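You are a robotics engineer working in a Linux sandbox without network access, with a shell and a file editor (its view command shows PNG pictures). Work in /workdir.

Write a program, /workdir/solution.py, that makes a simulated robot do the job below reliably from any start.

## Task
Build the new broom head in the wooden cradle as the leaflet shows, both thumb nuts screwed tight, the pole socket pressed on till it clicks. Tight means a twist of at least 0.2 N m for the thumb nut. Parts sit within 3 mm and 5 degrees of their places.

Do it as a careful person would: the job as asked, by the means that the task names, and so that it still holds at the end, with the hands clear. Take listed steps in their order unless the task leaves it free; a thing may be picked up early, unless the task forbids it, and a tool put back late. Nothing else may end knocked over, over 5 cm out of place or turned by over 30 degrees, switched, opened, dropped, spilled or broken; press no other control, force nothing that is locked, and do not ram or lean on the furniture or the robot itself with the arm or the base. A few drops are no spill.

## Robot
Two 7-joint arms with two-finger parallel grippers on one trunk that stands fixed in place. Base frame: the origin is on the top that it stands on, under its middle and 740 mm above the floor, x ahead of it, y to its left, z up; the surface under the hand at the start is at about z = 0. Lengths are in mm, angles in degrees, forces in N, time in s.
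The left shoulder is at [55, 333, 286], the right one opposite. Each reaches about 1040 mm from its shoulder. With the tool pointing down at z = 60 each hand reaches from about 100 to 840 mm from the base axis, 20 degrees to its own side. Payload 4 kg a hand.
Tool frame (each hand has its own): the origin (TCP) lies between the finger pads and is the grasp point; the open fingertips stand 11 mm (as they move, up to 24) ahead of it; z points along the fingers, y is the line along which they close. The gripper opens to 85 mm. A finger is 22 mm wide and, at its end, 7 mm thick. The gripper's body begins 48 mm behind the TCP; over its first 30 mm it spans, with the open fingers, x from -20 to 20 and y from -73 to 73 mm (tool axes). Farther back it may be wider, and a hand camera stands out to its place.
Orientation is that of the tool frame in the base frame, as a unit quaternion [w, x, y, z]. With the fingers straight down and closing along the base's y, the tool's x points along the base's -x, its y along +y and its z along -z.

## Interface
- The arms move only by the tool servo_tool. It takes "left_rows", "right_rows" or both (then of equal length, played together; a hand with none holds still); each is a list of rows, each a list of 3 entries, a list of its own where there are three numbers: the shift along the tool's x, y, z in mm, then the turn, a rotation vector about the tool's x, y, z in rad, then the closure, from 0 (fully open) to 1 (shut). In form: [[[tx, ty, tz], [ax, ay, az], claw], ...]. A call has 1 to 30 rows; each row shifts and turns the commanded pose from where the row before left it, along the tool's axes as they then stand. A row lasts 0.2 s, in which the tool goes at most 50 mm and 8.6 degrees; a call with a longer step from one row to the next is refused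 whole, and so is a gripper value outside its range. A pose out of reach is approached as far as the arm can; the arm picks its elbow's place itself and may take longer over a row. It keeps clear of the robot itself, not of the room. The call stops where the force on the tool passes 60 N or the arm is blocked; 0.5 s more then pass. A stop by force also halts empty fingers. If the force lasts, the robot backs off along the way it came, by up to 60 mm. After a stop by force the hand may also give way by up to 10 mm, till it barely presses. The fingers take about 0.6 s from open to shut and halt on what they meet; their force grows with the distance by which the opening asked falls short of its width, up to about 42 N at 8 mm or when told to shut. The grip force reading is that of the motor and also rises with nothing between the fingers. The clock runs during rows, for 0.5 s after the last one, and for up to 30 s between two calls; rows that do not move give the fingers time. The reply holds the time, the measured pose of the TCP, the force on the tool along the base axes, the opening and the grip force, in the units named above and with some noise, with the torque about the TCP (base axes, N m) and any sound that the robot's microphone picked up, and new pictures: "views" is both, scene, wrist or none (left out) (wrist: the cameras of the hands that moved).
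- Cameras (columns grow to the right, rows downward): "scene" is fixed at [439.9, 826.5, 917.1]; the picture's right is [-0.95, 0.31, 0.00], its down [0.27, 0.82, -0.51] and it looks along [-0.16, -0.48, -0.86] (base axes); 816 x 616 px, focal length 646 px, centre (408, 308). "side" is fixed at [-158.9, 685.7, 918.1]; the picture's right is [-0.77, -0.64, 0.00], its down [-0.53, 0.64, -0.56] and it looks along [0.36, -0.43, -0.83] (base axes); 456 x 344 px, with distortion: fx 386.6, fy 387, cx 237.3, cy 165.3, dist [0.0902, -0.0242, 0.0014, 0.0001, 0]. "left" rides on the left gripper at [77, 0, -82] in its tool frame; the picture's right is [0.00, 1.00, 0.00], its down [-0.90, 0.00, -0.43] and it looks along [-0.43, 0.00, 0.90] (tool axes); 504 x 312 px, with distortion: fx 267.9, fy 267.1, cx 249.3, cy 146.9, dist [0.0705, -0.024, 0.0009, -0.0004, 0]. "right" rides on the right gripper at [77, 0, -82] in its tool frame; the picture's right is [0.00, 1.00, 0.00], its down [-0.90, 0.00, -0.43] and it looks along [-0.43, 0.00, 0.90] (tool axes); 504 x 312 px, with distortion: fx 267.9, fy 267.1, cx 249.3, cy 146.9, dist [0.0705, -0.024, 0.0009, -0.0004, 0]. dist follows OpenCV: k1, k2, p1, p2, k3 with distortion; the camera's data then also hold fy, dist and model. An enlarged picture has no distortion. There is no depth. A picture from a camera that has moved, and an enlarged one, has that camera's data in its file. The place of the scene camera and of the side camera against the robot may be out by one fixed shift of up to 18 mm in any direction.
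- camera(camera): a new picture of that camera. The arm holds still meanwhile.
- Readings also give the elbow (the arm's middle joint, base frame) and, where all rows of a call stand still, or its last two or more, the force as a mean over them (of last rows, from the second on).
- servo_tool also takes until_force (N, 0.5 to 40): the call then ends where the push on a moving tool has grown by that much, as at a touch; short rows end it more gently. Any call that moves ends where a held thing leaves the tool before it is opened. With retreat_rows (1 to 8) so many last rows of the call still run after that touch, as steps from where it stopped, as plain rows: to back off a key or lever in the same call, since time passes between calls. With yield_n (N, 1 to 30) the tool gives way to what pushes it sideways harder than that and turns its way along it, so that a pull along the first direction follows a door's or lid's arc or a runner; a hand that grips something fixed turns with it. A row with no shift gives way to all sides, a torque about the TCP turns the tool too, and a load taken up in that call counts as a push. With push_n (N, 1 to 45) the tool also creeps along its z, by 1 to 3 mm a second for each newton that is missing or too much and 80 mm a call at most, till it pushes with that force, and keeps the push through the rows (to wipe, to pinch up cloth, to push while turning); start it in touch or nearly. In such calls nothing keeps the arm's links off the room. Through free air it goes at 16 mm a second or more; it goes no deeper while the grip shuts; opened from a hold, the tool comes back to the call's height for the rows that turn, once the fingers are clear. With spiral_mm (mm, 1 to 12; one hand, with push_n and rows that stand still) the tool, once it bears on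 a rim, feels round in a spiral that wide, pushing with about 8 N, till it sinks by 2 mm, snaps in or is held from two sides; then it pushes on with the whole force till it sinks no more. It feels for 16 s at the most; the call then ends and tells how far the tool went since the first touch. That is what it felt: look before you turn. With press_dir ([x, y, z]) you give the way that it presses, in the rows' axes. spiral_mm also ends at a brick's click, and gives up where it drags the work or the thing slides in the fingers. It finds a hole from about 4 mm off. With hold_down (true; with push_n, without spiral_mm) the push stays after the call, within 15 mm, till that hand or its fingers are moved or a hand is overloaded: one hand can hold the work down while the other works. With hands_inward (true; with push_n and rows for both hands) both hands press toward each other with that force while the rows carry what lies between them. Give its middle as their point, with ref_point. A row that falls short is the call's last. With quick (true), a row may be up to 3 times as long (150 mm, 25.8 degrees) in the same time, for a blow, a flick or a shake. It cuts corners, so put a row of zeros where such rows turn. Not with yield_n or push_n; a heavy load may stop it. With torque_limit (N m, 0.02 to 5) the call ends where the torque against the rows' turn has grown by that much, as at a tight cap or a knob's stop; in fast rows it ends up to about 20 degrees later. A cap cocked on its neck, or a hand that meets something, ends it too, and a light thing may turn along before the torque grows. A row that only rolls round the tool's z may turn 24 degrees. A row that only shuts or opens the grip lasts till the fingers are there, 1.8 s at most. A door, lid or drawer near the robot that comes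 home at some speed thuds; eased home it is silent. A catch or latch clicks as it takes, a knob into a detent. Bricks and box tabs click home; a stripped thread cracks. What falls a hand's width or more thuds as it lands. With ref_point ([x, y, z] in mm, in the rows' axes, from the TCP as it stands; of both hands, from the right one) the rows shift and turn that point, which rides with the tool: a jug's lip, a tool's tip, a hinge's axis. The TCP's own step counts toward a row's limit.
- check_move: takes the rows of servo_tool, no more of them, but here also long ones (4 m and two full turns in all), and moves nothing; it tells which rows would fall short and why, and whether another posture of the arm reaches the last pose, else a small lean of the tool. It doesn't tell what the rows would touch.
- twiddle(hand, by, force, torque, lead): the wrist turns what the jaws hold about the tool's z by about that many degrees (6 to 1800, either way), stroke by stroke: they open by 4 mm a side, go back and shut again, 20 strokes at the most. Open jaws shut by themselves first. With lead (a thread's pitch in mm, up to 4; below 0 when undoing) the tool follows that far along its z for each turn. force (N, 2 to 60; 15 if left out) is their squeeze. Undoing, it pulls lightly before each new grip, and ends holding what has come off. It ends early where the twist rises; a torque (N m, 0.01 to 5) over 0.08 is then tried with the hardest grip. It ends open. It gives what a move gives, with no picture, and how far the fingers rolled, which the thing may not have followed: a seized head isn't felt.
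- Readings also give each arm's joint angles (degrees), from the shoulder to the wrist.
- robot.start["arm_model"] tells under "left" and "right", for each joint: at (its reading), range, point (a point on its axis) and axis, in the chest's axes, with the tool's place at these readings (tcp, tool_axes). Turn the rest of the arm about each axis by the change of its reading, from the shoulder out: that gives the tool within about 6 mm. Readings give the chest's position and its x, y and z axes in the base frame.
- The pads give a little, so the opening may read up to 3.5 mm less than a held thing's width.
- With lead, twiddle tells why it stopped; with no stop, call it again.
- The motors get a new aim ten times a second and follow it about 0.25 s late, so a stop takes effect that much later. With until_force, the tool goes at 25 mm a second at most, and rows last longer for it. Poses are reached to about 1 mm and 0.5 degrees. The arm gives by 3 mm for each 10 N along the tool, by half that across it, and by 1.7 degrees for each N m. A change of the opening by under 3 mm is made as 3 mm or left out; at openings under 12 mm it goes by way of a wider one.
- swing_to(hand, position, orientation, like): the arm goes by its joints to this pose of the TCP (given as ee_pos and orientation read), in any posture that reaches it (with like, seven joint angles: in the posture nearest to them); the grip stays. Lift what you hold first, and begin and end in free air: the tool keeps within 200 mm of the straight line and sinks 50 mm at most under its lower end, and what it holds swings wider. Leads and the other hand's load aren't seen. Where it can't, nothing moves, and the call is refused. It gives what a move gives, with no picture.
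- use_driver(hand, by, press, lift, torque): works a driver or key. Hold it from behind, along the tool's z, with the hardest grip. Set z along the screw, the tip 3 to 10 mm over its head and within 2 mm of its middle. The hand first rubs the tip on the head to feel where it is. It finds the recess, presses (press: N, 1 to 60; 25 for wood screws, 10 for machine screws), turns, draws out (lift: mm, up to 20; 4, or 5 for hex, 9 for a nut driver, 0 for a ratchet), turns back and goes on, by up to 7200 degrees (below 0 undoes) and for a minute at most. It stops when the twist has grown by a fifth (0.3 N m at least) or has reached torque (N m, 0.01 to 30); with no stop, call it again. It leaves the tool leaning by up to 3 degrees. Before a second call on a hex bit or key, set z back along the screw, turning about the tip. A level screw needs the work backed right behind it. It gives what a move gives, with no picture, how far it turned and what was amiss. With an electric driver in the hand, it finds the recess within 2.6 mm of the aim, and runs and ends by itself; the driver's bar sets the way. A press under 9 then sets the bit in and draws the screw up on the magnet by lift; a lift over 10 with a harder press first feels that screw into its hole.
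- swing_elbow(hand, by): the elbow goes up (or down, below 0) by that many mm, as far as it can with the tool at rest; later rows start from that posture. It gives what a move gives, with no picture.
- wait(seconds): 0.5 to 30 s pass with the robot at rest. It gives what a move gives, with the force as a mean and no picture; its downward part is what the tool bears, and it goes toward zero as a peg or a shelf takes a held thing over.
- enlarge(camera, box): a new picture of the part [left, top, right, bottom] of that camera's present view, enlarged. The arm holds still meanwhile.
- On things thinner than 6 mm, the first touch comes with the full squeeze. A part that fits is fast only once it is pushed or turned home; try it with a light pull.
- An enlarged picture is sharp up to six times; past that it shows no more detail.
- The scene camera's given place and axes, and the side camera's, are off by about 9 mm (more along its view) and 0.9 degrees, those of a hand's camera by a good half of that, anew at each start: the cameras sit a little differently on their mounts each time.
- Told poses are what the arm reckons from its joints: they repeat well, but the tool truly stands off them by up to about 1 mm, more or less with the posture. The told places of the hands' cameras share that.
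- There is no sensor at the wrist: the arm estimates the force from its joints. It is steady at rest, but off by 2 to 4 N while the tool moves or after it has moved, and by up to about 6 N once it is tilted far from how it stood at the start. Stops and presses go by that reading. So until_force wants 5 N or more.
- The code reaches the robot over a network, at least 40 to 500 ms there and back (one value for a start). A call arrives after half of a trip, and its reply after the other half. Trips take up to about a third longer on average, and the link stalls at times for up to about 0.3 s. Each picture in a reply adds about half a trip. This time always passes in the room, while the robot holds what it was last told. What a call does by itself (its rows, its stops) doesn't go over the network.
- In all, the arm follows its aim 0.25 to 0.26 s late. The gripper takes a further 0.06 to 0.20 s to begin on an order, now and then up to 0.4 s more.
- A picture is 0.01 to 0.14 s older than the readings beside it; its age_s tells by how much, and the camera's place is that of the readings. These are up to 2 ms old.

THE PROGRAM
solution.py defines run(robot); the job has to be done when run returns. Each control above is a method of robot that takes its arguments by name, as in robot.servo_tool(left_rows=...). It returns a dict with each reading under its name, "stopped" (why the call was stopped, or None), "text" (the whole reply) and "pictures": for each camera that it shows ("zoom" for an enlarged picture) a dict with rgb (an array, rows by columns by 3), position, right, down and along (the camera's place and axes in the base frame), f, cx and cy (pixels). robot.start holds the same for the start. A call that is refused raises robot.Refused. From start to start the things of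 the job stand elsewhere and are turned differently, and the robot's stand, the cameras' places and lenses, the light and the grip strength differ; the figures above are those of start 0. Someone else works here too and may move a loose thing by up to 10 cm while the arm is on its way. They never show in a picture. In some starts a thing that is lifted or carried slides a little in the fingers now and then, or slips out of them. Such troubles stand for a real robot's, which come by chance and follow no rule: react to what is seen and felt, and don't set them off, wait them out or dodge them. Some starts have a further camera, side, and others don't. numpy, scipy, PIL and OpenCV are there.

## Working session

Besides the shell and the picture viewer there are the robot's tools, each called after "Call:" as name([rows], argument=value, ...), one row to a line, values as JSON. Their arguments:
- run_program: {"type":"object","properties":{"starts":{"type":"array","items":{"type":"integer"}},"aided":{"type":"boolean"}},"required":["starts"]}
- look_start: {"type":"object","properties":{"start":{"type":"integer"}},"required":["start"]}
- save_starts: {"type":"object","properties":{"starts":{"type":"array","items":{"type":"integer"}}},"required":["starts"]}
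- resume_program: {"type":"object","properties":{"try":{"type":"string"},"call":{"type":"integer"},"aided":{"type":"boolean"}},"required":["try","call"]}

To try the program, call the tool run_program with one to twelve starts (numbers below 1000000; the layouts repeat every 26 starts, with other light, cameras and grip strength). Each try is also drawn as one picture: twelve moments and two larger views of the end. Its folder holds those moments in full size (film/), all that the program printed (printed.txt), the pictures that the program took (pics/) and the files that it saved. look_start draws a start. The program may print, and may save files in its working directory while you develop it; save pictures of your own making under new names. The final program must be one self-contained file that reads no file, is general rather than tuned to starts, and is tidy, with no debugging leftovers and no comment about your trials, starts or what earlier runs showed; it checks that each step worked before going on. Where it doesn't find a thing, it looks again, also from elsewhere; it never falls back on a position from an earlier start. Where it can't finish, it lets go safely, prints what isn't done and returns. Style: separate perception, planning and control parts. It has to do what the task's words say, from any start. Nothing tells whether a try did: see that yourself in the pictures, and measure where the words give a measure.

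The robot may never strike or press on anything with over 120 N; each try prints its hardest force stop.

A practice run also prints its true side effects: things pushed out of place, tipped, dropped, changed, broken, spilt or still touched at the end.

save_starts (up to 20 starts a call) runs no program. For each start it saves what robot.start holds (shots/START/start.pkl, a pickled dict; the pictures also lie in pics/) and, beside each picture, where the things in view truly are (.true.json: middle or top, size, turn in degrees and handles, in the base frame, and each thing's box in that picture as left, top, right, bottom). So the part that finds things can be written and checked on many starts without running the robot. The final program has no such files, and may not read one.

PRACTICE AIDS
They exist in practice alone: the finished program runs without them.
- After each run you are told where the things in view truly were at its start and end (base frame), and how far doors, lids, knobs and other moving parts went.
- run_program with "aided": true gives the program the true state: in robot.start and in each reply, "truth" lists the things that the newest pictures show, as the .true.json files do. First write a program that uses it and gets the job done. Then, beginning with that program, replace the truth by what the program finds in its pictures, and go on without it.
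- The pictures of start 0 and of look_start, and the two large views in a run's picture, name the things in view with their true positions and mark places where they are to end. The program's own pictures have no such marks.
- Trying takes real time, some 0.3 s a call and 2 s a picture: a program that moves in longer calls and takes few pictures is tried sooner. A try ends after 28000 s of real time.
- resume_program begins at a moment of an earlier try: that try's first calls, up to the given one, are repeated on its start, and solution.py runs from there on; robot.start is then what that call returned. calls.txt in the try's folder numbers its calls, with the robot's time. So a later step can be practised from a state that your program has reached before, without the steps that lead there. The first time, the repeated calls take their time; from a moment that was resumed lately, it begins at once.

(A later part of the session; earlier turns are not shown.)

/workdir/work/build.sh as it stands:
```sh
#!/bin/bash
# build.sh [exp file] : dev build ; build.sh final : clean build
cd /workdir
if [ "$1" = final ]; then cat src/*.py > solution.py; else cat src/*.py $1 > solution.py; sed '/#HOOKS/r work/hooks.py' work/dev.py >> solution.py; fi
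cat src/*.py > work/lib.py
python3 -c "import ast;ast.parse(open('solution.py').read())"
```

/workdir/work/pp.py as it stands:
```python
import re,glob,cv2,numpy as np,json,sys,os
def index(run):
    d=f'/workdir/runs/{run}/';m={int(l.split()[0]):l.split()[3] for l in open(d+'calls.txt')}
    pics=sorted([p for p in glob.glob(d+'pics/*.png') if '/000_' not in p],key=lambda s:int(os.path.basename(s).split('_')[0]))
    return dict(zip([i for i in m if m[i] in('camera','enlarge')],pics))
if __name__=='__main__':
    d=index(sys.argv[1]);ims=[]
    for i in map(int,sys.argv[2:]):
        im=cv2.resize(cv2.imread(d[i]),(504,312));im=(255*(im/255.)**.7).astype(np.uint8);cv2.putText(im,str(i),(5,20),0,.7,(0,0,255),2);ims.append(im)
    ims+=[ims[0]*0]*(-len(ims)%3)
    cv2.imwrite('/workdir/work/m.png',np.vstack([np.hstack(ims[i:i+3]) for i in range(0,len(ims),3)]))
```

```bash
cd /workdir && sed -n 60,411p src/35_grasps.py
```

```text
def deepest(thing, grip, tips, supports):
    """How far the fingertips can go on from a pose without meeting the table, the thing or what it lies on."""
    depths = np.arange(12, -4, -0.5)
    corners = carry(tips, tip_corners(grip.width) + depths[:, None, None] * UPWARD)
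    free = corners[..., 2] > (1.8 if thing.fallen else 2.5)
    free &= carry(inverse(thing.pose), corners)[..., 2] > grip.floor
    for support in supports:
        free &= support.shape.distance(carry(inverse(support.pose), corners)) > 2.5
    half, edge = grip.width / 2 + PAD_MARGIN, 11 + PAD_MARGIN
    pads = np.array(list(itertools.product(np.linspace(-edge, edge, 5), (-half, half), range(-40, 1, 2))))
    for depth in depths[free.all(1)]:
        if thing.shape.distance(carry(inverse(thing.pose) @ tips @ shift(z=depth), pads)).min() > 0:
            return depth
    return None


def grasps(thing, grips, supports=(), most_slant=65):
    """The ways to hold a thing as it lies by these grips."""
    found = []
    for grip in grips:
        for across, tilt, offset in itertools.product(closing_directions(thing, grip), range(-180, 180, 15),
                                                      grip.offsets):
            ahead = unit(np.cross(across, -UPWARD))
            tips = (pose_of(np.c_[ahead, across, np.cross(ahead, across)], carry(thing.pose, grip.point))
                    @ turn("y", tilt) @ shift(offset))
            depth = deepest(thing, grip, tips, supports) if slant(tips[:3, 2]) < most_slant else None
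            if depth is None:
                continue
            pose = inverse(thing.pose) @ tips @ shift(z=depth - fingertip(grip.width))
            if (thing.shape.distance(carry(pose, WRIST_BALLS[:, :3])) > WRIST_BALLS[:, 3]).all():
                cost = grip.cost + (slant(tips[:3, 2]) / 22) ** 2 + (across[2] / 0.25) ** 2
                cost += (max(3 - depth, 0) / 3) ** 2 + (offset / 8) ** 2
                found.append(Grasp(cost, pose, grip.width, np.isfinite(grip.floor)))
    return found


def unspent(options, thing, world):
    """Yields the grasps, dearer or left out where they have been tried in vain on the thing as it lies."""
    for grasp in options:
        tries = sum(max(difference(thing.pose @ grasp.pose, tool)) < 8 for tool in world.grips)
        failures = max(0, tries - 1) if grasp.seating else tries
        if failures < 2:
            yield grasp._replace(cost=grasp.cost + 8 * failures)


def hands_apart(first, second):
    """The gap between two hands on one part."""
    return gap_between(*(carry_balls(grasp.pose[None], grasp.balls)[0] for grasp in (first, second))).min()


@functools.cache
def grasps_aloft(kind):
    """The ways to hold a part that hangs in the air: those that can seat it, and further ones."""
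    aloft = Thing(kind, shift(z=500))
    further = [grasp._replace(cost=8.0, seating=False) for grasp in grasps(aloft, RESCUE_GRIPS[kind], most_slant=181)]
    return grasps(aloft, GRIPS[kind], most_slant=35), further


def neighbours(thing, world, reach):
    points = carry(thing.pose, thing.shape.points[::3])
    return [other for other in world.besides(thing) if other.kind not in ("leaflet", "carton")
            and other.shape.distance(carry(inverse(other.pose), points)).min() < reach]


def lift_way(thing, world):
    """The shifts that raise a thing over what stands round it, drawing it out first where that hangs over it."""
    near, points = neighbours(thing, world, 45), carry(thing.pose, thing.shape.points[::3])
    level = max([0.0] + [other.corners[:, 2].max() for other in near]) + 25
    rise = max(level - thing.corners[:, 2].min(), 40) * UPWARD

    def gap(way):
        moved = points + np.concatenate([np.linspace(first, last, 16) for first, last in way])[:, None]
        return min([0.0] + [other.shape.distance(carry(inverse(other.pose), moved)).min() for other in near])

    if thing.fallen:
        allowed = gap([(0 * rise, 0 * rise)]) - 1.5
        for distance, heading in [(0, 0), *itertools.product(range(15, 91, 15), range(0, 360, 45))]:
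            out = distance * turn("z", heading)[:3, 0] + 2 * UPWARD
            if gap([(2 * UPWARD, out), (out, out + rise)]) > allowed:
                return [2 * UPWARD, out, out + rise][0 if distance else 2:]
    return [rise]


def bearings(thing):
    """The ways to bear on a thing from above with the shut fingertips."""
    balls, found = hand_balls(0), []
    spots = carry(thing.pose, thing.shape.balls()[:, :3])
    spots = spots[np.unique((spots - thing.middle)[:, :2] // 22, axis=0, return_index=True)[1]]
    heights = np.arange(thing.corners[:, 2].max() + 10, 2, -1)
    for spot, heading, tilt in itertools.product(spots, range(0, 360, 30), (0, -25, 25, -45, 45)):
        tool = shift(*spot[:2]) @ turn("z", heading) @ DOWN @ turn("y", tilt) @ shift(z=-fingertip(0))
        placed = carry(tool, balls[:, :3]) + heights[:, None, None] * UPWARD
        gaps = thing.shape.distance(carry(inverse(thing.pose), placed)) - balls[:, 3]
        touch = (gaps.min(1) < 0).argmax()
        if gaps[touch].min() < 0 < gaps[touch, balls[:, 2] < 15].min():
            cost = (tilt / 22) ** 2 + np.linalg.norm((spot - thing.middle)[:2]) / 20
            found.append(Grasp(cost, inverse(thing.pose) @ raised(tool, heights[touch]), 0, False))
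    return found


def slip(thing, grasp, way):
    """How far fingertips that bear on a thing would come free of it as they set off; below zero where they push it."""
    balls = hand_balls(0)
    moved = carry(inverse(thing.pose) @ shift(*8 * unit(way)) @ thing.pose @ grasp.pose, balls[:, :3])
    return (thing.shape.distance(moved) - balls[:, 3]).min()


def drag_ways(thing, world):
    """Level shifts along which a thing can be drawn without meeting others, by the room that they leave it."""
    points, rated = carry(thing.pose, thing.shape.points[::3]) + 2 * UPWARD, []
    for distance, heading in itertools.product((30, 55, 80), range(0, 360, 20)):
        way = distance * turn("z", heading)[:3, 0]
        moved = points + np.linspace(0 * way, way, 12)[:, None]
        gaps = np.min([other.shape.distance(carry(inverse(other.pose), moved)) for other in world.besides(thing)], 0)
        x, y = moved[..., 0], moved[..., 1]
        gaps = np.min([gaps, x - 130, world.back - x, world.left - y, y - world.right], (0, 2))
        if gaps.min() > min(gaps[0], 0) - 1:
            rated.append((min(gaps[-1], 50) - 0.1 * np.linalg.norm((thing.middle + way - MEETING_POINTS[0])[:2]), way))
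    return [way for _, way in sorted(rated, key=lambda pair: -pair[0])]


def seat_variants(kind, seat):
    """The poses in which a part fills a seat."""
    return [seat @ turn("z", heading) for heading in range(0, 360, 30 if kind in ROUND else 180)]


def hover(kind, tool):
    """The tool's pose high over a seat, from where the part is lined up."""
    return raised(tool, SEAT_DEPTH[kind] + (30 if kind == "cover" else 50))


def landing_slant(tool, width, slack=0.0):
    """The slant of a hand that sets a part down; infinite where it is too flat or its fingers meet the table."""
    tips = carry(tool @ shift(z=fingertip(width)), tip_corners(width))
    return slant(tool[:3, 2]) if slant(tool[:3, 2]) < 70 and tips[:, 2].min() > 0.5 - slack else np.inf


def landing_postures(planner, hand, kind, tool, width, surroundings, slack=0.0):
    """Costs and joint angles, at the hover pose, of the postures that can put a part down at this tool pose.

    The slack, in mm, eases the gaps for a part that sits in the fingers a little otherwise than was planned.
    """
    lean = landing_slant(tool, width, slack)
    if np.isinf(lean):
        return np.zeros(0), np.zeros((0, 7))
    poses = [hover(kind, tool), tool, tool @ shift(z=-LOOK_BACK)]
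    costs, joints = planner.postures(hand, poses, hand_balls(opening_for(width)), surroundings, 2 - slack)
    return costs + (lean / 22) ** 2, joints


def free_spots(thing, world):
    """Yields places on the table with room for a thing and a hand, the best first."""
    spots = np.array(list(itertools.product(range(280, 481, 40), range(-480, 481, 40), [20])), float)
    room = np.min([other.shape.distance(carry(inverse(other.pose), spots)) - 0.4 * other.shape.high[2]
                   for other in world.besides(thing)], 0)
    room = np.minimum.reduce([room, world.back - spots[:, 0] - 100, world.left - spots[:, 1] - 100,
                              spots[:, 1] - world.right - 100])
    room -= np.linalg.norm(thing.shape.high - thing.shape.low) / 2
    for _ in range(4):
        x, y, _ = spots[(np.minimum(room, 120) - 0.1 * np.linalg.norm(spots - thing.middle, axis=1)).argmax()]
        yield x, y
        room[np.linalg.norm(spots[:, :2] - (x, y), axis=1) < 120] = -np.inf


def stagings(thing, world):
    """Yields poses on the table in which a thing may be set down in between."""
    rolls = [ROLLS[thing.kind][0]] if thing.kind not in IN_HOLDER else []
    rolls += TURNING_ROLLS.get(thing.kind, []) if thing.fallen else []
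    for (x, y), heading, roll in itertools.product(free_spots(thing, world), (-90, -135, -45, 180, 0, 135, 45), rolls):
        yield rest_pose(thing.kind, x, y, heading, roll)


def meeting_poses(grasp_of):
    """Poses of a part in which the two hands on it reach in from their own sides."""
    left, right = (carry(grasp_of[hand].pose, [(0, 0, 0), (0, 0, -300)]) for hand in HANDS)
    spin = Rotation.align_vectors([ACROSS], [left[1] - right[1]])[0].as_matrix()
    centred = pose_of(spin, -spin @ (left[0] + right[0]) / 2)
    return [shift(*point) @ turn("y", roll) @ centred for point in MEETING_POINTS for roll in range(0, 360, 30)]


class Plan(NamedTuple):
    """How a part is got at, and its route from there: "seat", "other hand", "table" or "drag"."""
    reach: Reach
    route: str
    goals: list


class Handling:
    """Plans how the hands take one part to its seat."""

    def __init__(self, planner, thing, seat, riders=()):
        self.planner, self.thing, self.seats = planner, thing, seat_variants(thing.kind, seat)
        self.surroundings = {hand: planner.surroundings(hand, [thing, *riders]) for hand in HANDS}
        self.landing_costs = {}

    def landing_cost(self, hand, grasp, goals):
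        keys = []
        for goal in goals:
            tool = goal @ grasp.pose
            keys.append((hand, *np.round(tool * [5, 5, 5, 0.2]).flat))
            if keys[-1] not in self.landing_costs:
                costs, _ = landing_postures(self.planner, hand, self.thing.kind, tool, grasp.width,
                                            self.surroundings[hand])
                self.landing_costs[keys[-1]] = costs.min(initial=np.inf)
        return min(self.landing_costs[key] for key in keys)

    def reach(self, hand, grasp, pose, surroundings, lift=()):
        """The easiest way for a hand to get to the part in this pose and to lift it."""
        tool = pose @ grasp.pose
        poses = [tool @ shift(z=-LOOK_BACK), tool, *(shift(*step) @ tool for step in lift)]
        costs, joints = self.planner.postures(hand, poses, grasp.balls, surroundings)
        return Reach(grasp.cost + costs.min(), hand, grasp, joints[costs.argmin()]) if len(costs) else UNREACHABLE

    def pick(self, thing, least_onward, onward, hand_costs):
        """The easiest pick of the part as it lies, given a lower bound and the cost of going on from a grasp."""
        world, best = self.planner.world, UNREACHABLE
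        rescue, supports = (RESCUE_GRIPS[thing.kind], neighbours(thing, world, 5)) if thing.fallen else ([], [])
        options = [(grasp.cost + least_onward(grasp), grasp)
                   for grasp in unspent(grasps(thing, GRIPS[thing.kind] + rescue, supports), thing, world)]
        lift = lift_way(thing, world)
        for (least, grasp), hand in itertools.product(sorted(options, key=lambda option: option[0])[:240], HANDS):
            if least >= best.cost:
                break
            reach = self.reach(hand, grasp, thing.pose, self.surroundings[hand], lift)
            if reach.cost + least - grasp.cost < best.cost:
                best = easiest([best, reach._replace(cost=reach.cost + hand_costs[hand] + onward(hand, grasp))])
        return best

    def pick_for(self, thing, goals, hand_costs):
        """The easiest pick from which one hand can set the part down in one of the goal poses."""
        def least_onward(grasp):
            if goals is self.seats and not grasp.seating:
                return np.inf
            return (min(landing_slant(goal @ grasp.pose, grasp.width) for goal in goals) / 22) ** 2

        return self.pick(thing, least_onward, lambda hand, grasp: self.landing_cost(hand, grasp, goals), hand_costs)

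    def second_grasps(self, taker, first):
        """Grasps for the taker, clear of the first: those that seat the part, or else that leave room for one."""
        def clear_of(grasp, options):
            gaps = [(hands_apart(grasp, option), option) for option in options]
            return [option._replace(cost=option.cost + 6 * max(1 - gap / 30, 0) ** 2)
                    for gap, option in gaps if gap > 12]

        def seating_after(grasp, hand):
            costed = [option._replace(cost=option.cost + self.landing_cost(hand, option, self.seats))
                      for option in clear_of(grasp, seating)]
            return sorted((option for option in costed if np.isfinite(option.cost)), key=lambda option: option.cost)

        seating, further = grasps_aloft(self.thing.kind)
        relays = (relay._replace(cost=relay.cost + last.cost) for relay in clear_of(first, further)
                  for last in seating_after(relay, other_hand(taker))[:1])
        return (seating_after(first, taker) or sorted(relays, key=lambda option: option.cost))[:4]

    def takeover(self, taker, options, pose, giver_joints, giver_width):
        """The easiest way for a hand to get to the part as the other one holds it."""
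        surroundings = self.planner.surroundings(taker, [self.thing], giver_joints, giver_width)
        return easiest(self.reach(taker, grasp, pose, surroundings) for grasp in options)

    def meetings(self, giver, first):
        """Ways to hand the part over, the easiest first: the cost, and the giver's tool pose and posture."""
        taker, found = other_hand(giver), [(np.inf, None, None)]
        for second in self.second_grasps(taker, first):
            if second.cost > found[0][0] - 2 or not (second.seating or np.isfinite(self.meetings(taker, second)[0][0])):
                continue
            for pose in meeting_poses({giver: first, taker: second}):
                tool = pose @ first.pose
                costs, joints = self.planner.postures(giver, [tool, tool @ shift(z=-LOOK_BACK)], first.balls,
                                                      self.surroundings[giver], least_gap=10)
                if costs.min(initial=np.inf) + second.cost < found[0][0]:
                    posture = joints[costs.argmin()]
                    cost = costs.min() + self.takeover(taker, [second], pose, posture, first.width).cost
                    found = sorted([*found, (cost, tool, posture)], key=lambda way: way[0])
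        return found

    def by_way_of_table(self, hand_costs, limit):
        """A plan to set the part down where it can be picked for its seat at a cost under the limit, or None."""
        for pose in stagings(self.thing, self.planner.world):
            goals, staged = seat_variants(self.thing.kind, pose), Thing(self.thing.kind, pose)
            there, staged.fallen = self.pick_for(self.thing, goals, hand_costs), self.thing.fallen
            if there.hand and self.pick_for(staged, self.seats, dict.fromkeys(HANDS, 0)).cost < limit:
                return Plan(there, "table", goals)
        return None

    def by_way_of_other_hand(self, hand_costs, limit):
        """A plan to hand the part over at a cost under the limit, or None."""
        def least_onward(grasp):
            return min((second.cost + 3 for hand in HANDS for second in self.second_grasps(hand, grasp)),
                       default=np.inf)

        reach = self.pick(self.thing, least_onward, lambda hand, grasp: self.meetings(hand, grasp)[0][0], hand_costs)
        return Plan(reach, "other hand", self.seats) if reach.cost < limit else None

    def can_pick(self, pose):
        """Whether a hand could take the part at all if it lay in this pose."""
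        thing = Thing(self.thing.kind, pose)
        thing.fallen = self.thing.fallen
        return bool(self.pick(thing, lambda _: 0, lambda *_: 0, dict.fromkeys(HANDS, 0)).hand)

    def by_dragging(self):
        """A plan to draw the part out to where the fingers have room, or None."""
        thing, options = self.thing, bearings(self.thing)
        ways = drag_ways(thing, self.planner.world)[:16]
        for way in sorted(ways, key=lambda way: not self.can_pick(shift(*way) @ thing.pose)):
            best = UNREACHABLE
            costed = [grasp._replace(cost=grasp.cost + 0.7 * (8 + slip(thing, grasp, way))) for grasp in options]
            for grasp, hand in itertools.product(sorted(costed, key=lambda grasp: grasp.cost)[:400], HANDS):
                if grasp.cost < best.cost:
                    best = easiest([best, self.reach(hand, grasp, thing.pose, self.surroundings[hand], [way / 2, way])])
            if best.hand:
                return Plan(best, "drag", [shift(*way) @ thing.pose])
        return None

    def plan(self, hand_costs):
        """The plan for the part as it lies: straight to its seat unless a way round is much easier."""
        thing = self.thing
        plan = Plan(self.pick_for(thing, self.seats, hand_costs), "seat", self.seats)
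        limit = plan.reach.cost - 6
        if limit > (20 if thing.fallen else 10) and self.can_pick(thing.pose):
            way_round = self.by_way_of_table(hand_costs, min(limit, 20 if thing.fallen else 13))
            if thing.fallen and not way_round:
                way_round = self.by_way_of_other_hand(hand_costs, limit)
            plan = way_round or plan
        if thing.fallen and not plan.reach.hand:
            return self.by_dragging() or plan
        return plan


UNREACHABLE = Reach(np.inf, None, None, None)


def easiest(reaches):
    return min(reaches, key=lambda reach: reach.cost, default=UNREACHABLE)


def plan_upright(planner, thing, height, width, hand_costs):
    """The hand, tool pose and posture for working on a seated thing from straight above, with room to turn."""
    options = []
    tools = [shift(*thing.pose[:3, 3]) @ shift(z=height) @ turn("z", heading) @ DOWN for heading in range(0, 360, 30)]
    for hand in HANDS:
        surroundings = planner.surroundings(hand, [thing])
        crowding = max(0.0, planner.WANTED_GAP - planner.hand_gap(hand, tools, hand_balls(width), surroundings))
        for tool in tools:
            costs, joints = planner.postures(hand, [tool @ shift(z=-LOOK_BACK), tool], hand_balls(width), surroundings)
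            if len(costs):
                costs = costs + hand_costs[hand] + crowding / 3 + (joints[:, 6] / 90) ** 2
                options.append((costs.min(), hand, tool, joints[costs.argmin()]))
    if not options:
        raise NoWay(f"no hand can get over the {thing.kind}")
    return min(options, key=lambda option: option[0])[1:]
```

```bash
cd /workdir && rm -rf work/src_v11 && cp -r src work/src_v11 && work/build.sh final && md5sum solution.py && ls runs | sed 's/.*start//' | sort -n | uniq | awk '$1>=26000' | tr '\n' ' '; python3 -c "print([30004+27*k for k in range(26)])"; df -h /workdir | tail -1
```

```text
27795d05a5f8243c1d853b86f16ca4eb  solution.py
26001 26029 26058 26087 26119 26149 28007 28038 28069 [30004, 30031, 30058, 30085, 30112, 30139, 30166, 30193, 30220, 30247, 30274, 30301, 30328, 30355, 30382, 30409, 30436, 30463, 30490, 30517, 30544, 30571, 30598, 30625, 30652, 30679]
/dev/vda        252G   13G   69G  16% /
```

Call:
run_program(starts=[30544,30571,30598,30625,30652,30679])

```text
start 30544: the program ran to its end; ended at 1047 s after 413 calls; force stops 0; side effects: none; picture: runs/059_start30544/film.png
truly, at the start (base frame, mm): slotted frame middle [456.0, -11.0, 25.0], turned 81.0 degrees; bristle block middle [231.0, 331.0, 50.0], turned -53.0 degrees; bristle block middle [276.0, 364.0, 50.0], turned -53.0 degrees; bristle block middle [292.0, 251.0, 50.0], turned -53.0 degrees; bristle block middle [337.0, 285.0, 50.0], turned -53.0 degrees; squeegee strip middle [484.0, 269.0, 50.0], turned -70.0 degrees; head cover middle [321.0, -436.0, 23.0], turned -114.0 degrees; thumb nut middle [428.0, -488.0, 8.0], turned -28.0 degrees; thumb nut middle [378.0, -9.0, 8.0], turned 10.0 degrees; pole socket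 middle [151.0, -244.0, 15.0], turned -18.0 degrees; strip holder middle [483.0, 268.0, 15.0], turned -70.0 degrees; leaflet middle [620.0, -93.0, 133.0], turned -89.0 degrees; bristle holder middle [284.0, 308.0, 18.0], turned -53.0 degrees
truly, at the end (base frame, mm): slotted frame middle [299.0, -40.0, 99.0], turned 90.0 degrees; bristle block middle [283.0, 6.0, 64.0], turned -90.0 degrees; bristle block middle [316.0, 6.0, 64.0], turned -90.0 degrees; bristle block middle [283.0, -86.0, 64.0], turned -90.0 degrees; bristle block middle [316.0, -86.0, 64.0], turned -90.0 degrees; squeegee strip middle [299.0, -40.0, 64.0], turned -90.0 degrees; head cover middle [300.0, -40.0, 109.0], turned -90.0 degrees; thumb nut middle [299.0, -142.0, 120.0], turned -23.0 degrees; thumb nut middle [299.0, 62.0, 120.0], turned 12.0 degrees; pole socket middle [300.0, -40.0, 145.0], turned 31.0 degrees
The broom head is built.

start 30571: the program ran to its end; ended at 446 s after 200 calls; force stops 0; side effects: none; picture: runs/059_start30571/film.png
truly, at the start (base frame, mm): slotted frame middle [467.0, -202.0, 25.0], turned -86.0 degrees; bristle block middle [257.0, 286.0, 50.0], turned -95.0 degrees; bristle block middle [312.0, 280.0, 50.0], turned -95.0 degrees; bristle block middle [247.0, 186.0, 50.0], turned -95.0 degrees; bristle block middle [303.0, 181.0, 50.0], turned -95.0 degrees; squeegee strip middle [416.0, 192.0, 50.0], turned -80.0 degrees; head cover middle [172.0, -442.0, 23.0], turned 79.0 degrees; thumb nut middle [350.0, -326.0, 8.0], turned -156.0 degrees; thumb nut middle [393.0, -136.0, 8.0], turned 94.0 degrees; pole socket middle [255.0, -287.0, 15.0], turned 164.0 degrees; leaflet middle [616.0, -8.0, 133.0], turned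 -90.0 degrees; strip holder middle [415.0, 192.0, 15.0], turned -80.0 degrees; bristle holder middle [280.0, 233.0, 18.0], turned -95.0 degrees
truly, at the end (base frame, mm): slotted frame middle [326.0, -115.0, 37.0], turned -52.0 degrees; bristle block middle [257.0, 286.0, 50.0], turned -95.0 degrees; bristle block middle [312.0, 280.0, 50.0], turned -95.0 degrees; bristle block middle [247.0, 186.0, 50.0], turned -95.0 degrees; bristle block middle [303.0, 181.0, 50.0], turned -95.0 degrees; squeegee strip middle [417.0, 192.0, 50.0], turned -80.0 degrees; head cover middle [172.0, -442.0, 23.0], turned 79.0 degrees; thumb nut middle [350.0, -326.0, 8.0], turned -156.0 degrees; thumb nut middle [405.0, -133.0, 8.0], turned 125.0 degrees; pole socket middle [255.0, -287.0, 15.0], turned 164.0 degrees
While fitting the strip: the strip did not go into its place.
While fitting the strip: the fingers did not close on the frame.
While fitting the strip: the head is no longer in the cradle.
While fitting the strip: the head is no longer in the cradle.
While fitting the strip: the head is no longer in the cradle.
While fitting the strip: the head is no longer in the cradle.
While fitting the strip: the head is no longer in the cradle.
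While fitting the strip: the head is no longer in the cradle.
While fitting the strip: the head is no longer in the cradle.
While fitting the strip: the head is no longer in the cradle.
While fitting the strip: the head is no longer in the cradle.
While fitting the strip: the head is no longer in the cradle.
Stopped because the head is no longer in the cradle. Not done: strip, block, block, block, block, cover, nut, nut, socket.

start 30598: the program ran to its end; ended at 1124 s after 460 calls; force stops 0; side effects: none; picture: runs/059_start30598/film.png
truly, at the start (base frame, mm): slotted frame middle [426.0, -134.0, 25.0], turned -80.0 degrees; bristle block middle [290.0, 244.0, 50.0], turned -81.0 degrees; bristle block middle [345.0, 252.0, 50.0], turned -81.0 degrees; bristle block middle [305.0, 145.0, 50.0], turned -81.0 degrees; bristle block middle [360.0, 153.0, 50.0], turned -81.0 degrees; squeegee strip middle [468.0, 227.0, 50.0], turned -94.0 degrees; head cover middle [251.0, -488.0, 23.0], turned -160.0 degrees; thumb nut middle [363.0, -334.0, 8.0], turned 115.0 degrees; thumb nut middle [215.0, -69.0, 8.0], turned 21.0 degrees; pole socket middle [191.0, -251.0, 15.0], turned -157.0 degrees; bristle holder middle [325.0, 198.0, 18.0], turned -81.0 degrees; leaflet middle [606.0, -131.0, 133.0], turned -93.0 degrees; strip holder middle [467.0, 227.0, 15.0], turned -94.0 degrees
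truly, at the end (base frame, mm): slotted frame middle [301.0, -91.0, 99.0], turned -90.0 degrees; bristle block middle [285.0, -44.0, 64.0], turned -90.0 degrees; bristle block middle [318.0, -45.0, 64.0], turned -90.0 degrees; bristle block middle [285.0, -137.0, 64.0], turned -90.0 degrees; bristle block middle [318.0, -136.0, 64.0], turned -90.0 degrees; squeegee strip middle [301.0, -90.0, 64.0], turned 90.0 degrees; head cover middle [300.0, -90.0, 109.0], turned -90.0 degrees; thumb nut middle [301.0, -193.0, 120.0], turned 117.0 degrees; thumb nut middle [301.0, 11.0, 120.0], turned 21.0 degrees; pole socket middle [301.0, -90.0, 145.0], turned -10.0 degrees
The broom head is built.

start 30625: the program ran to its end; ended at 1150 s after 445 calls; force stops 0; side effects: none; picture: runs/059_start30625/film.png
truly, at the start (base frame, mm): slotted frame middle [437.0, -98.0, 25.0], turned -77.0 degrees; bristle block middle [224.0, 275.0, 50.0], turned -86.0 degrees; bristle block middle [280.0, 279.0, 50.0], turned -86.0 degrees; bristle block middle [231.0, 175.0, 50.0], turned -86.0 degrees; bristle block middle [287.0, 179.0, 50.0], turned -86.0 degrees; squeegee strip middle [413.0, 218.0, 50.0], turned -97.0 degrees; head cover middle [201.0, -167.0, 23.0], turned 80.0 degrees; thumb nut middle [376.0, -251.0, 8.0], turned 99.0 degrees; thumb nut middle [336.0, -525.0, 8.0], turned 5.0 degrees; pole socket middle [330.0, -334.0, 15.0], turned -97.0 degrees; leaflet middle [608.0, -13.0, 133.0], turned -91.0 degrees; strip holder middle [412.0, 218.0, 15.0], turned -97.0 degrees; bristle holder middle [255.0, 227.0, 18.0], turned -86.0 degrees; refill carton middle [660.0, -530.0, 60.0], turned -96.0 degrees
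truly, at the end (base frame, mm): slotted frame middle [299.0, -90.0, 99.0], turned -90.0 degrees; bristle block middle [315.0, -44.0, 64.0], turned -90.0 degrees; bristle block middle [283.0, -44.0, 64.0], turned -90.0 degrees; bristle block middle [283.0, -136.0, 64.0], turned -90.0 degrees; bristle block middle [316.0, -136.0, 64.0], turned -90.0 degrees; squeegee strip middle [299.0, -89.0, 64.0], turned 90.0 degrees; head cover middle [300.0, -90.0, 109.0], turned -90.0 degrees; thumb nut middle [299.0, 12.0, 120.0], turned 100.0 degrees; thumb nut middle [299.0, -192.0, 120.0], turned 69.0 degrees; pole socket middle [300.0, -90.0, 145.0], turned 157.0 degrees
The broom head is built.

start 30652: the program ran to its end; ended at 1183 s after 446 calls; force stops 0; side effects: none; picture: runs/059_start30652/film.png
truly, at the start (base frame, mm): slotted frame middle [388.0, -23.0, 25.0], turned 106.0 degrees; bristle block middle [186.0, 302.0, 50.0], turned -68.0 degrees; bristle block middle [238.0, 324.0, 50.0], turned -68.0 degrees; bristle block middle [224.0, 210.0, 50.0], turned -68.0 degrees; bristle block middle [276.0, 231.0, 50.0], turned -68.0 degrees; squeegee strip middle [391.0, 300.0, 50.0], turned -93.0 degrees; head cover middle [192.0, -447.0, 23.0], turned 6.0 degrees; thumb nut middle [398.0, -406.0, 8.0], turned 105.0 degrees; thumb nut middle [92.0, -204.0, 8.0], turned 148.0 degrees; pole socket middle [327.0, -180.0, 15.0], turned 157.0 degrees; leaflet middle [565.0, -37.0, 133.0], turned -91.0 degrees; strip holder middle [390.0, 300.0, 15.0], turned -93.0 degrees; bristle holder middle [231.0, 267.0, 18.0], turned -68.0 degrees; refill carton middle [610.0, -480.0, 60.0], turned -96.0 degrees
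truly, at the end (base frame, mm): slotted frame middle [250.0, -40.0, 99.0], turned 90.0 degrees; bristle block middle [234.0, 6.0, 64.0], turned 90.0 degrees; bristle block middle [267.0, 6.0, 64.0], turned -89.0 degrees; bristle block middle [234.0, -86.0, 64.0], turned -90.0 degrees; bristle block middle [267.0, -86.0, 64.0], turned -90.0 degrees; squeegee strip middle [251.0, -39.0, 64.0], turned 90.0 degrees; head cover middle [250.0, -40.0, 108.0], turned 90.0 degrees; thumb nut middle [250.0, -142.0, 120.0], turned 136.0 degrees; thumb nut middle [250.0, 62.0, 120.0], turned -155.0 degrees; pole socket middle [250.0, -40.0, 145.0], turned 40.0 degrees
The broom head is built.

start 30679: the program ran to its end; ended at 1182 s after 423 calls; force stops 0; side effects: none; picture: runs/059_start30679/film.png
truly, at the start (base frame, mm): slotted frame middle [422.0, 14.0, 25.0], turned -101.0 degrees; bristle block middle [163.0, 320.0, 50.0], turned -63.0 degrees; bristle block middle [213.0, 345.0, 50.0], turned -63.0 degrees; bristle block middle [208.0, 230.0, 50.0], turned -63.0 degrees; bristle block middle [258.0, 255.0, 50.0], turned -63.0 degrees; squeegee strip middle [440.0, 300.0, 50.0], turned -74.0 degrees; head cover middle [74.0, -190.0, 23.0], turned 156.0 degrees; thumb nut middle [376.0, -498.0, 8.0], turned 51.0 degrees; thumb nut middle [404.0, -207.0, 8.0], turned 124.0 degrees; pole socket middle [369.0, -375.0, 15.0], turned 41.0 degrees; leaflet middle [624.0, -46.0, 133.0], turned -90.0 degrees; strip holder middle [439.0, 300.0, 15.0], turned -74.0 degrees; bristle holder middle [210.0, 287.0, 18.0], turned -63.0 degrees
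truly, at the end (base frame, mm): slotted frame middle [301.0, -41.0, 99.0], turned -90.0 degrees; bristle block middle [284.0, 6.0, 64.0], turned -90.0 degrees; bristle block middle [317.0, 6.0, 64.0], turned -90.0 degrees; bristle block middle [318.0, -86.0, 64.0], turned -90.0 degrees; bristle block middle [285.0, -87.0, 64.0], turned -90.0 degrees; squeegee strip middle [300.0, -41.0, 64.0], turned -90.0 degrees; head cover middle [301.0, -41.0, 109.0], turned 90.0 degrees; thumb nut middle [301.0, 61.0, 120.0], turned 172.0 degrees; thumb nut middle [301.0, -143.0, 120.0], turned 97.0 degrees; pole socket middle [301.0, -41.0, 145.0], turned -59.0 degrees
The broom head is built.
```

```bash
cd /workdir; sed -n '42,150p' runs/059_start30571/calls.txt | awk '{printf "%s:%d:%s ", $1,$2,substr($4,1,2)}'
```

```text
42:123:sw 43:123:ca 44:125:se 45:125:ca 46:127:se 47:128:se 48:130:se 49:132:se 50:133:se 51:134:se 52:136:sw 53:138:sw 54:139:se 55:140:se 56:143:se 57:144:se 58:145:se 59:147:se 60:149:sw 61:150:ca 62:150:en 63:153:sw 64:153:ca 65:157:sw 66:158:ca 67:158:en 68:159:se 69:159:ca 70:160:se 71:161:se 72:163:se 73:164:se 74:166:se 75:166:se 76:169:sw 77:170:sw 78:171:ca 79:172:se 80:173:se 81:177:se 82:178:se 83:195:se 84:197:se 85:200:sw 86:200:ca 87:200:en 88:233:sw 89:234:se 90:236:se 91:236:ca 92:237:se 93:239:se 94:240:se 95:257:se 96:258:se 97:275:se 98:276:se 99:279:sw 100:279:ca 101:280:en 102:283:sw 103:283:ca 104:284:en 105:290:sw 106:291:se 107:292:se 108:292:ca 109:294:se 110:295:se 111:296:se 112:313:se 113:314:se 114:331:se 115:332:se 116:336:sw 117:336:ca 118:336:en 119:339:sw 120:339:ca 121:340:en 122:346:sw 123:347:se 124:348:se 125:349:se 126:350:se 127:353:sw 128:354:se 129:355:se 130:359:se 131:362:se 132:363:se 133:364:se 134:365:se 135:368:sw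 136:368:ca 137:368:en 138:372:sw 139:372:ca 140:372:en 141:376:sw 142:378:se 143:379:se 144:381:se 145:382:se 146:388:se 147:389:se 148:391:se 149:394:sw 150:394:ca 
```

```bash
cd /workdir && python3 work/pp.py 059_start30571 61 64 67 69 78 86 87 91 101 104 108 118 121 137 140
```

```text
(no output)
```

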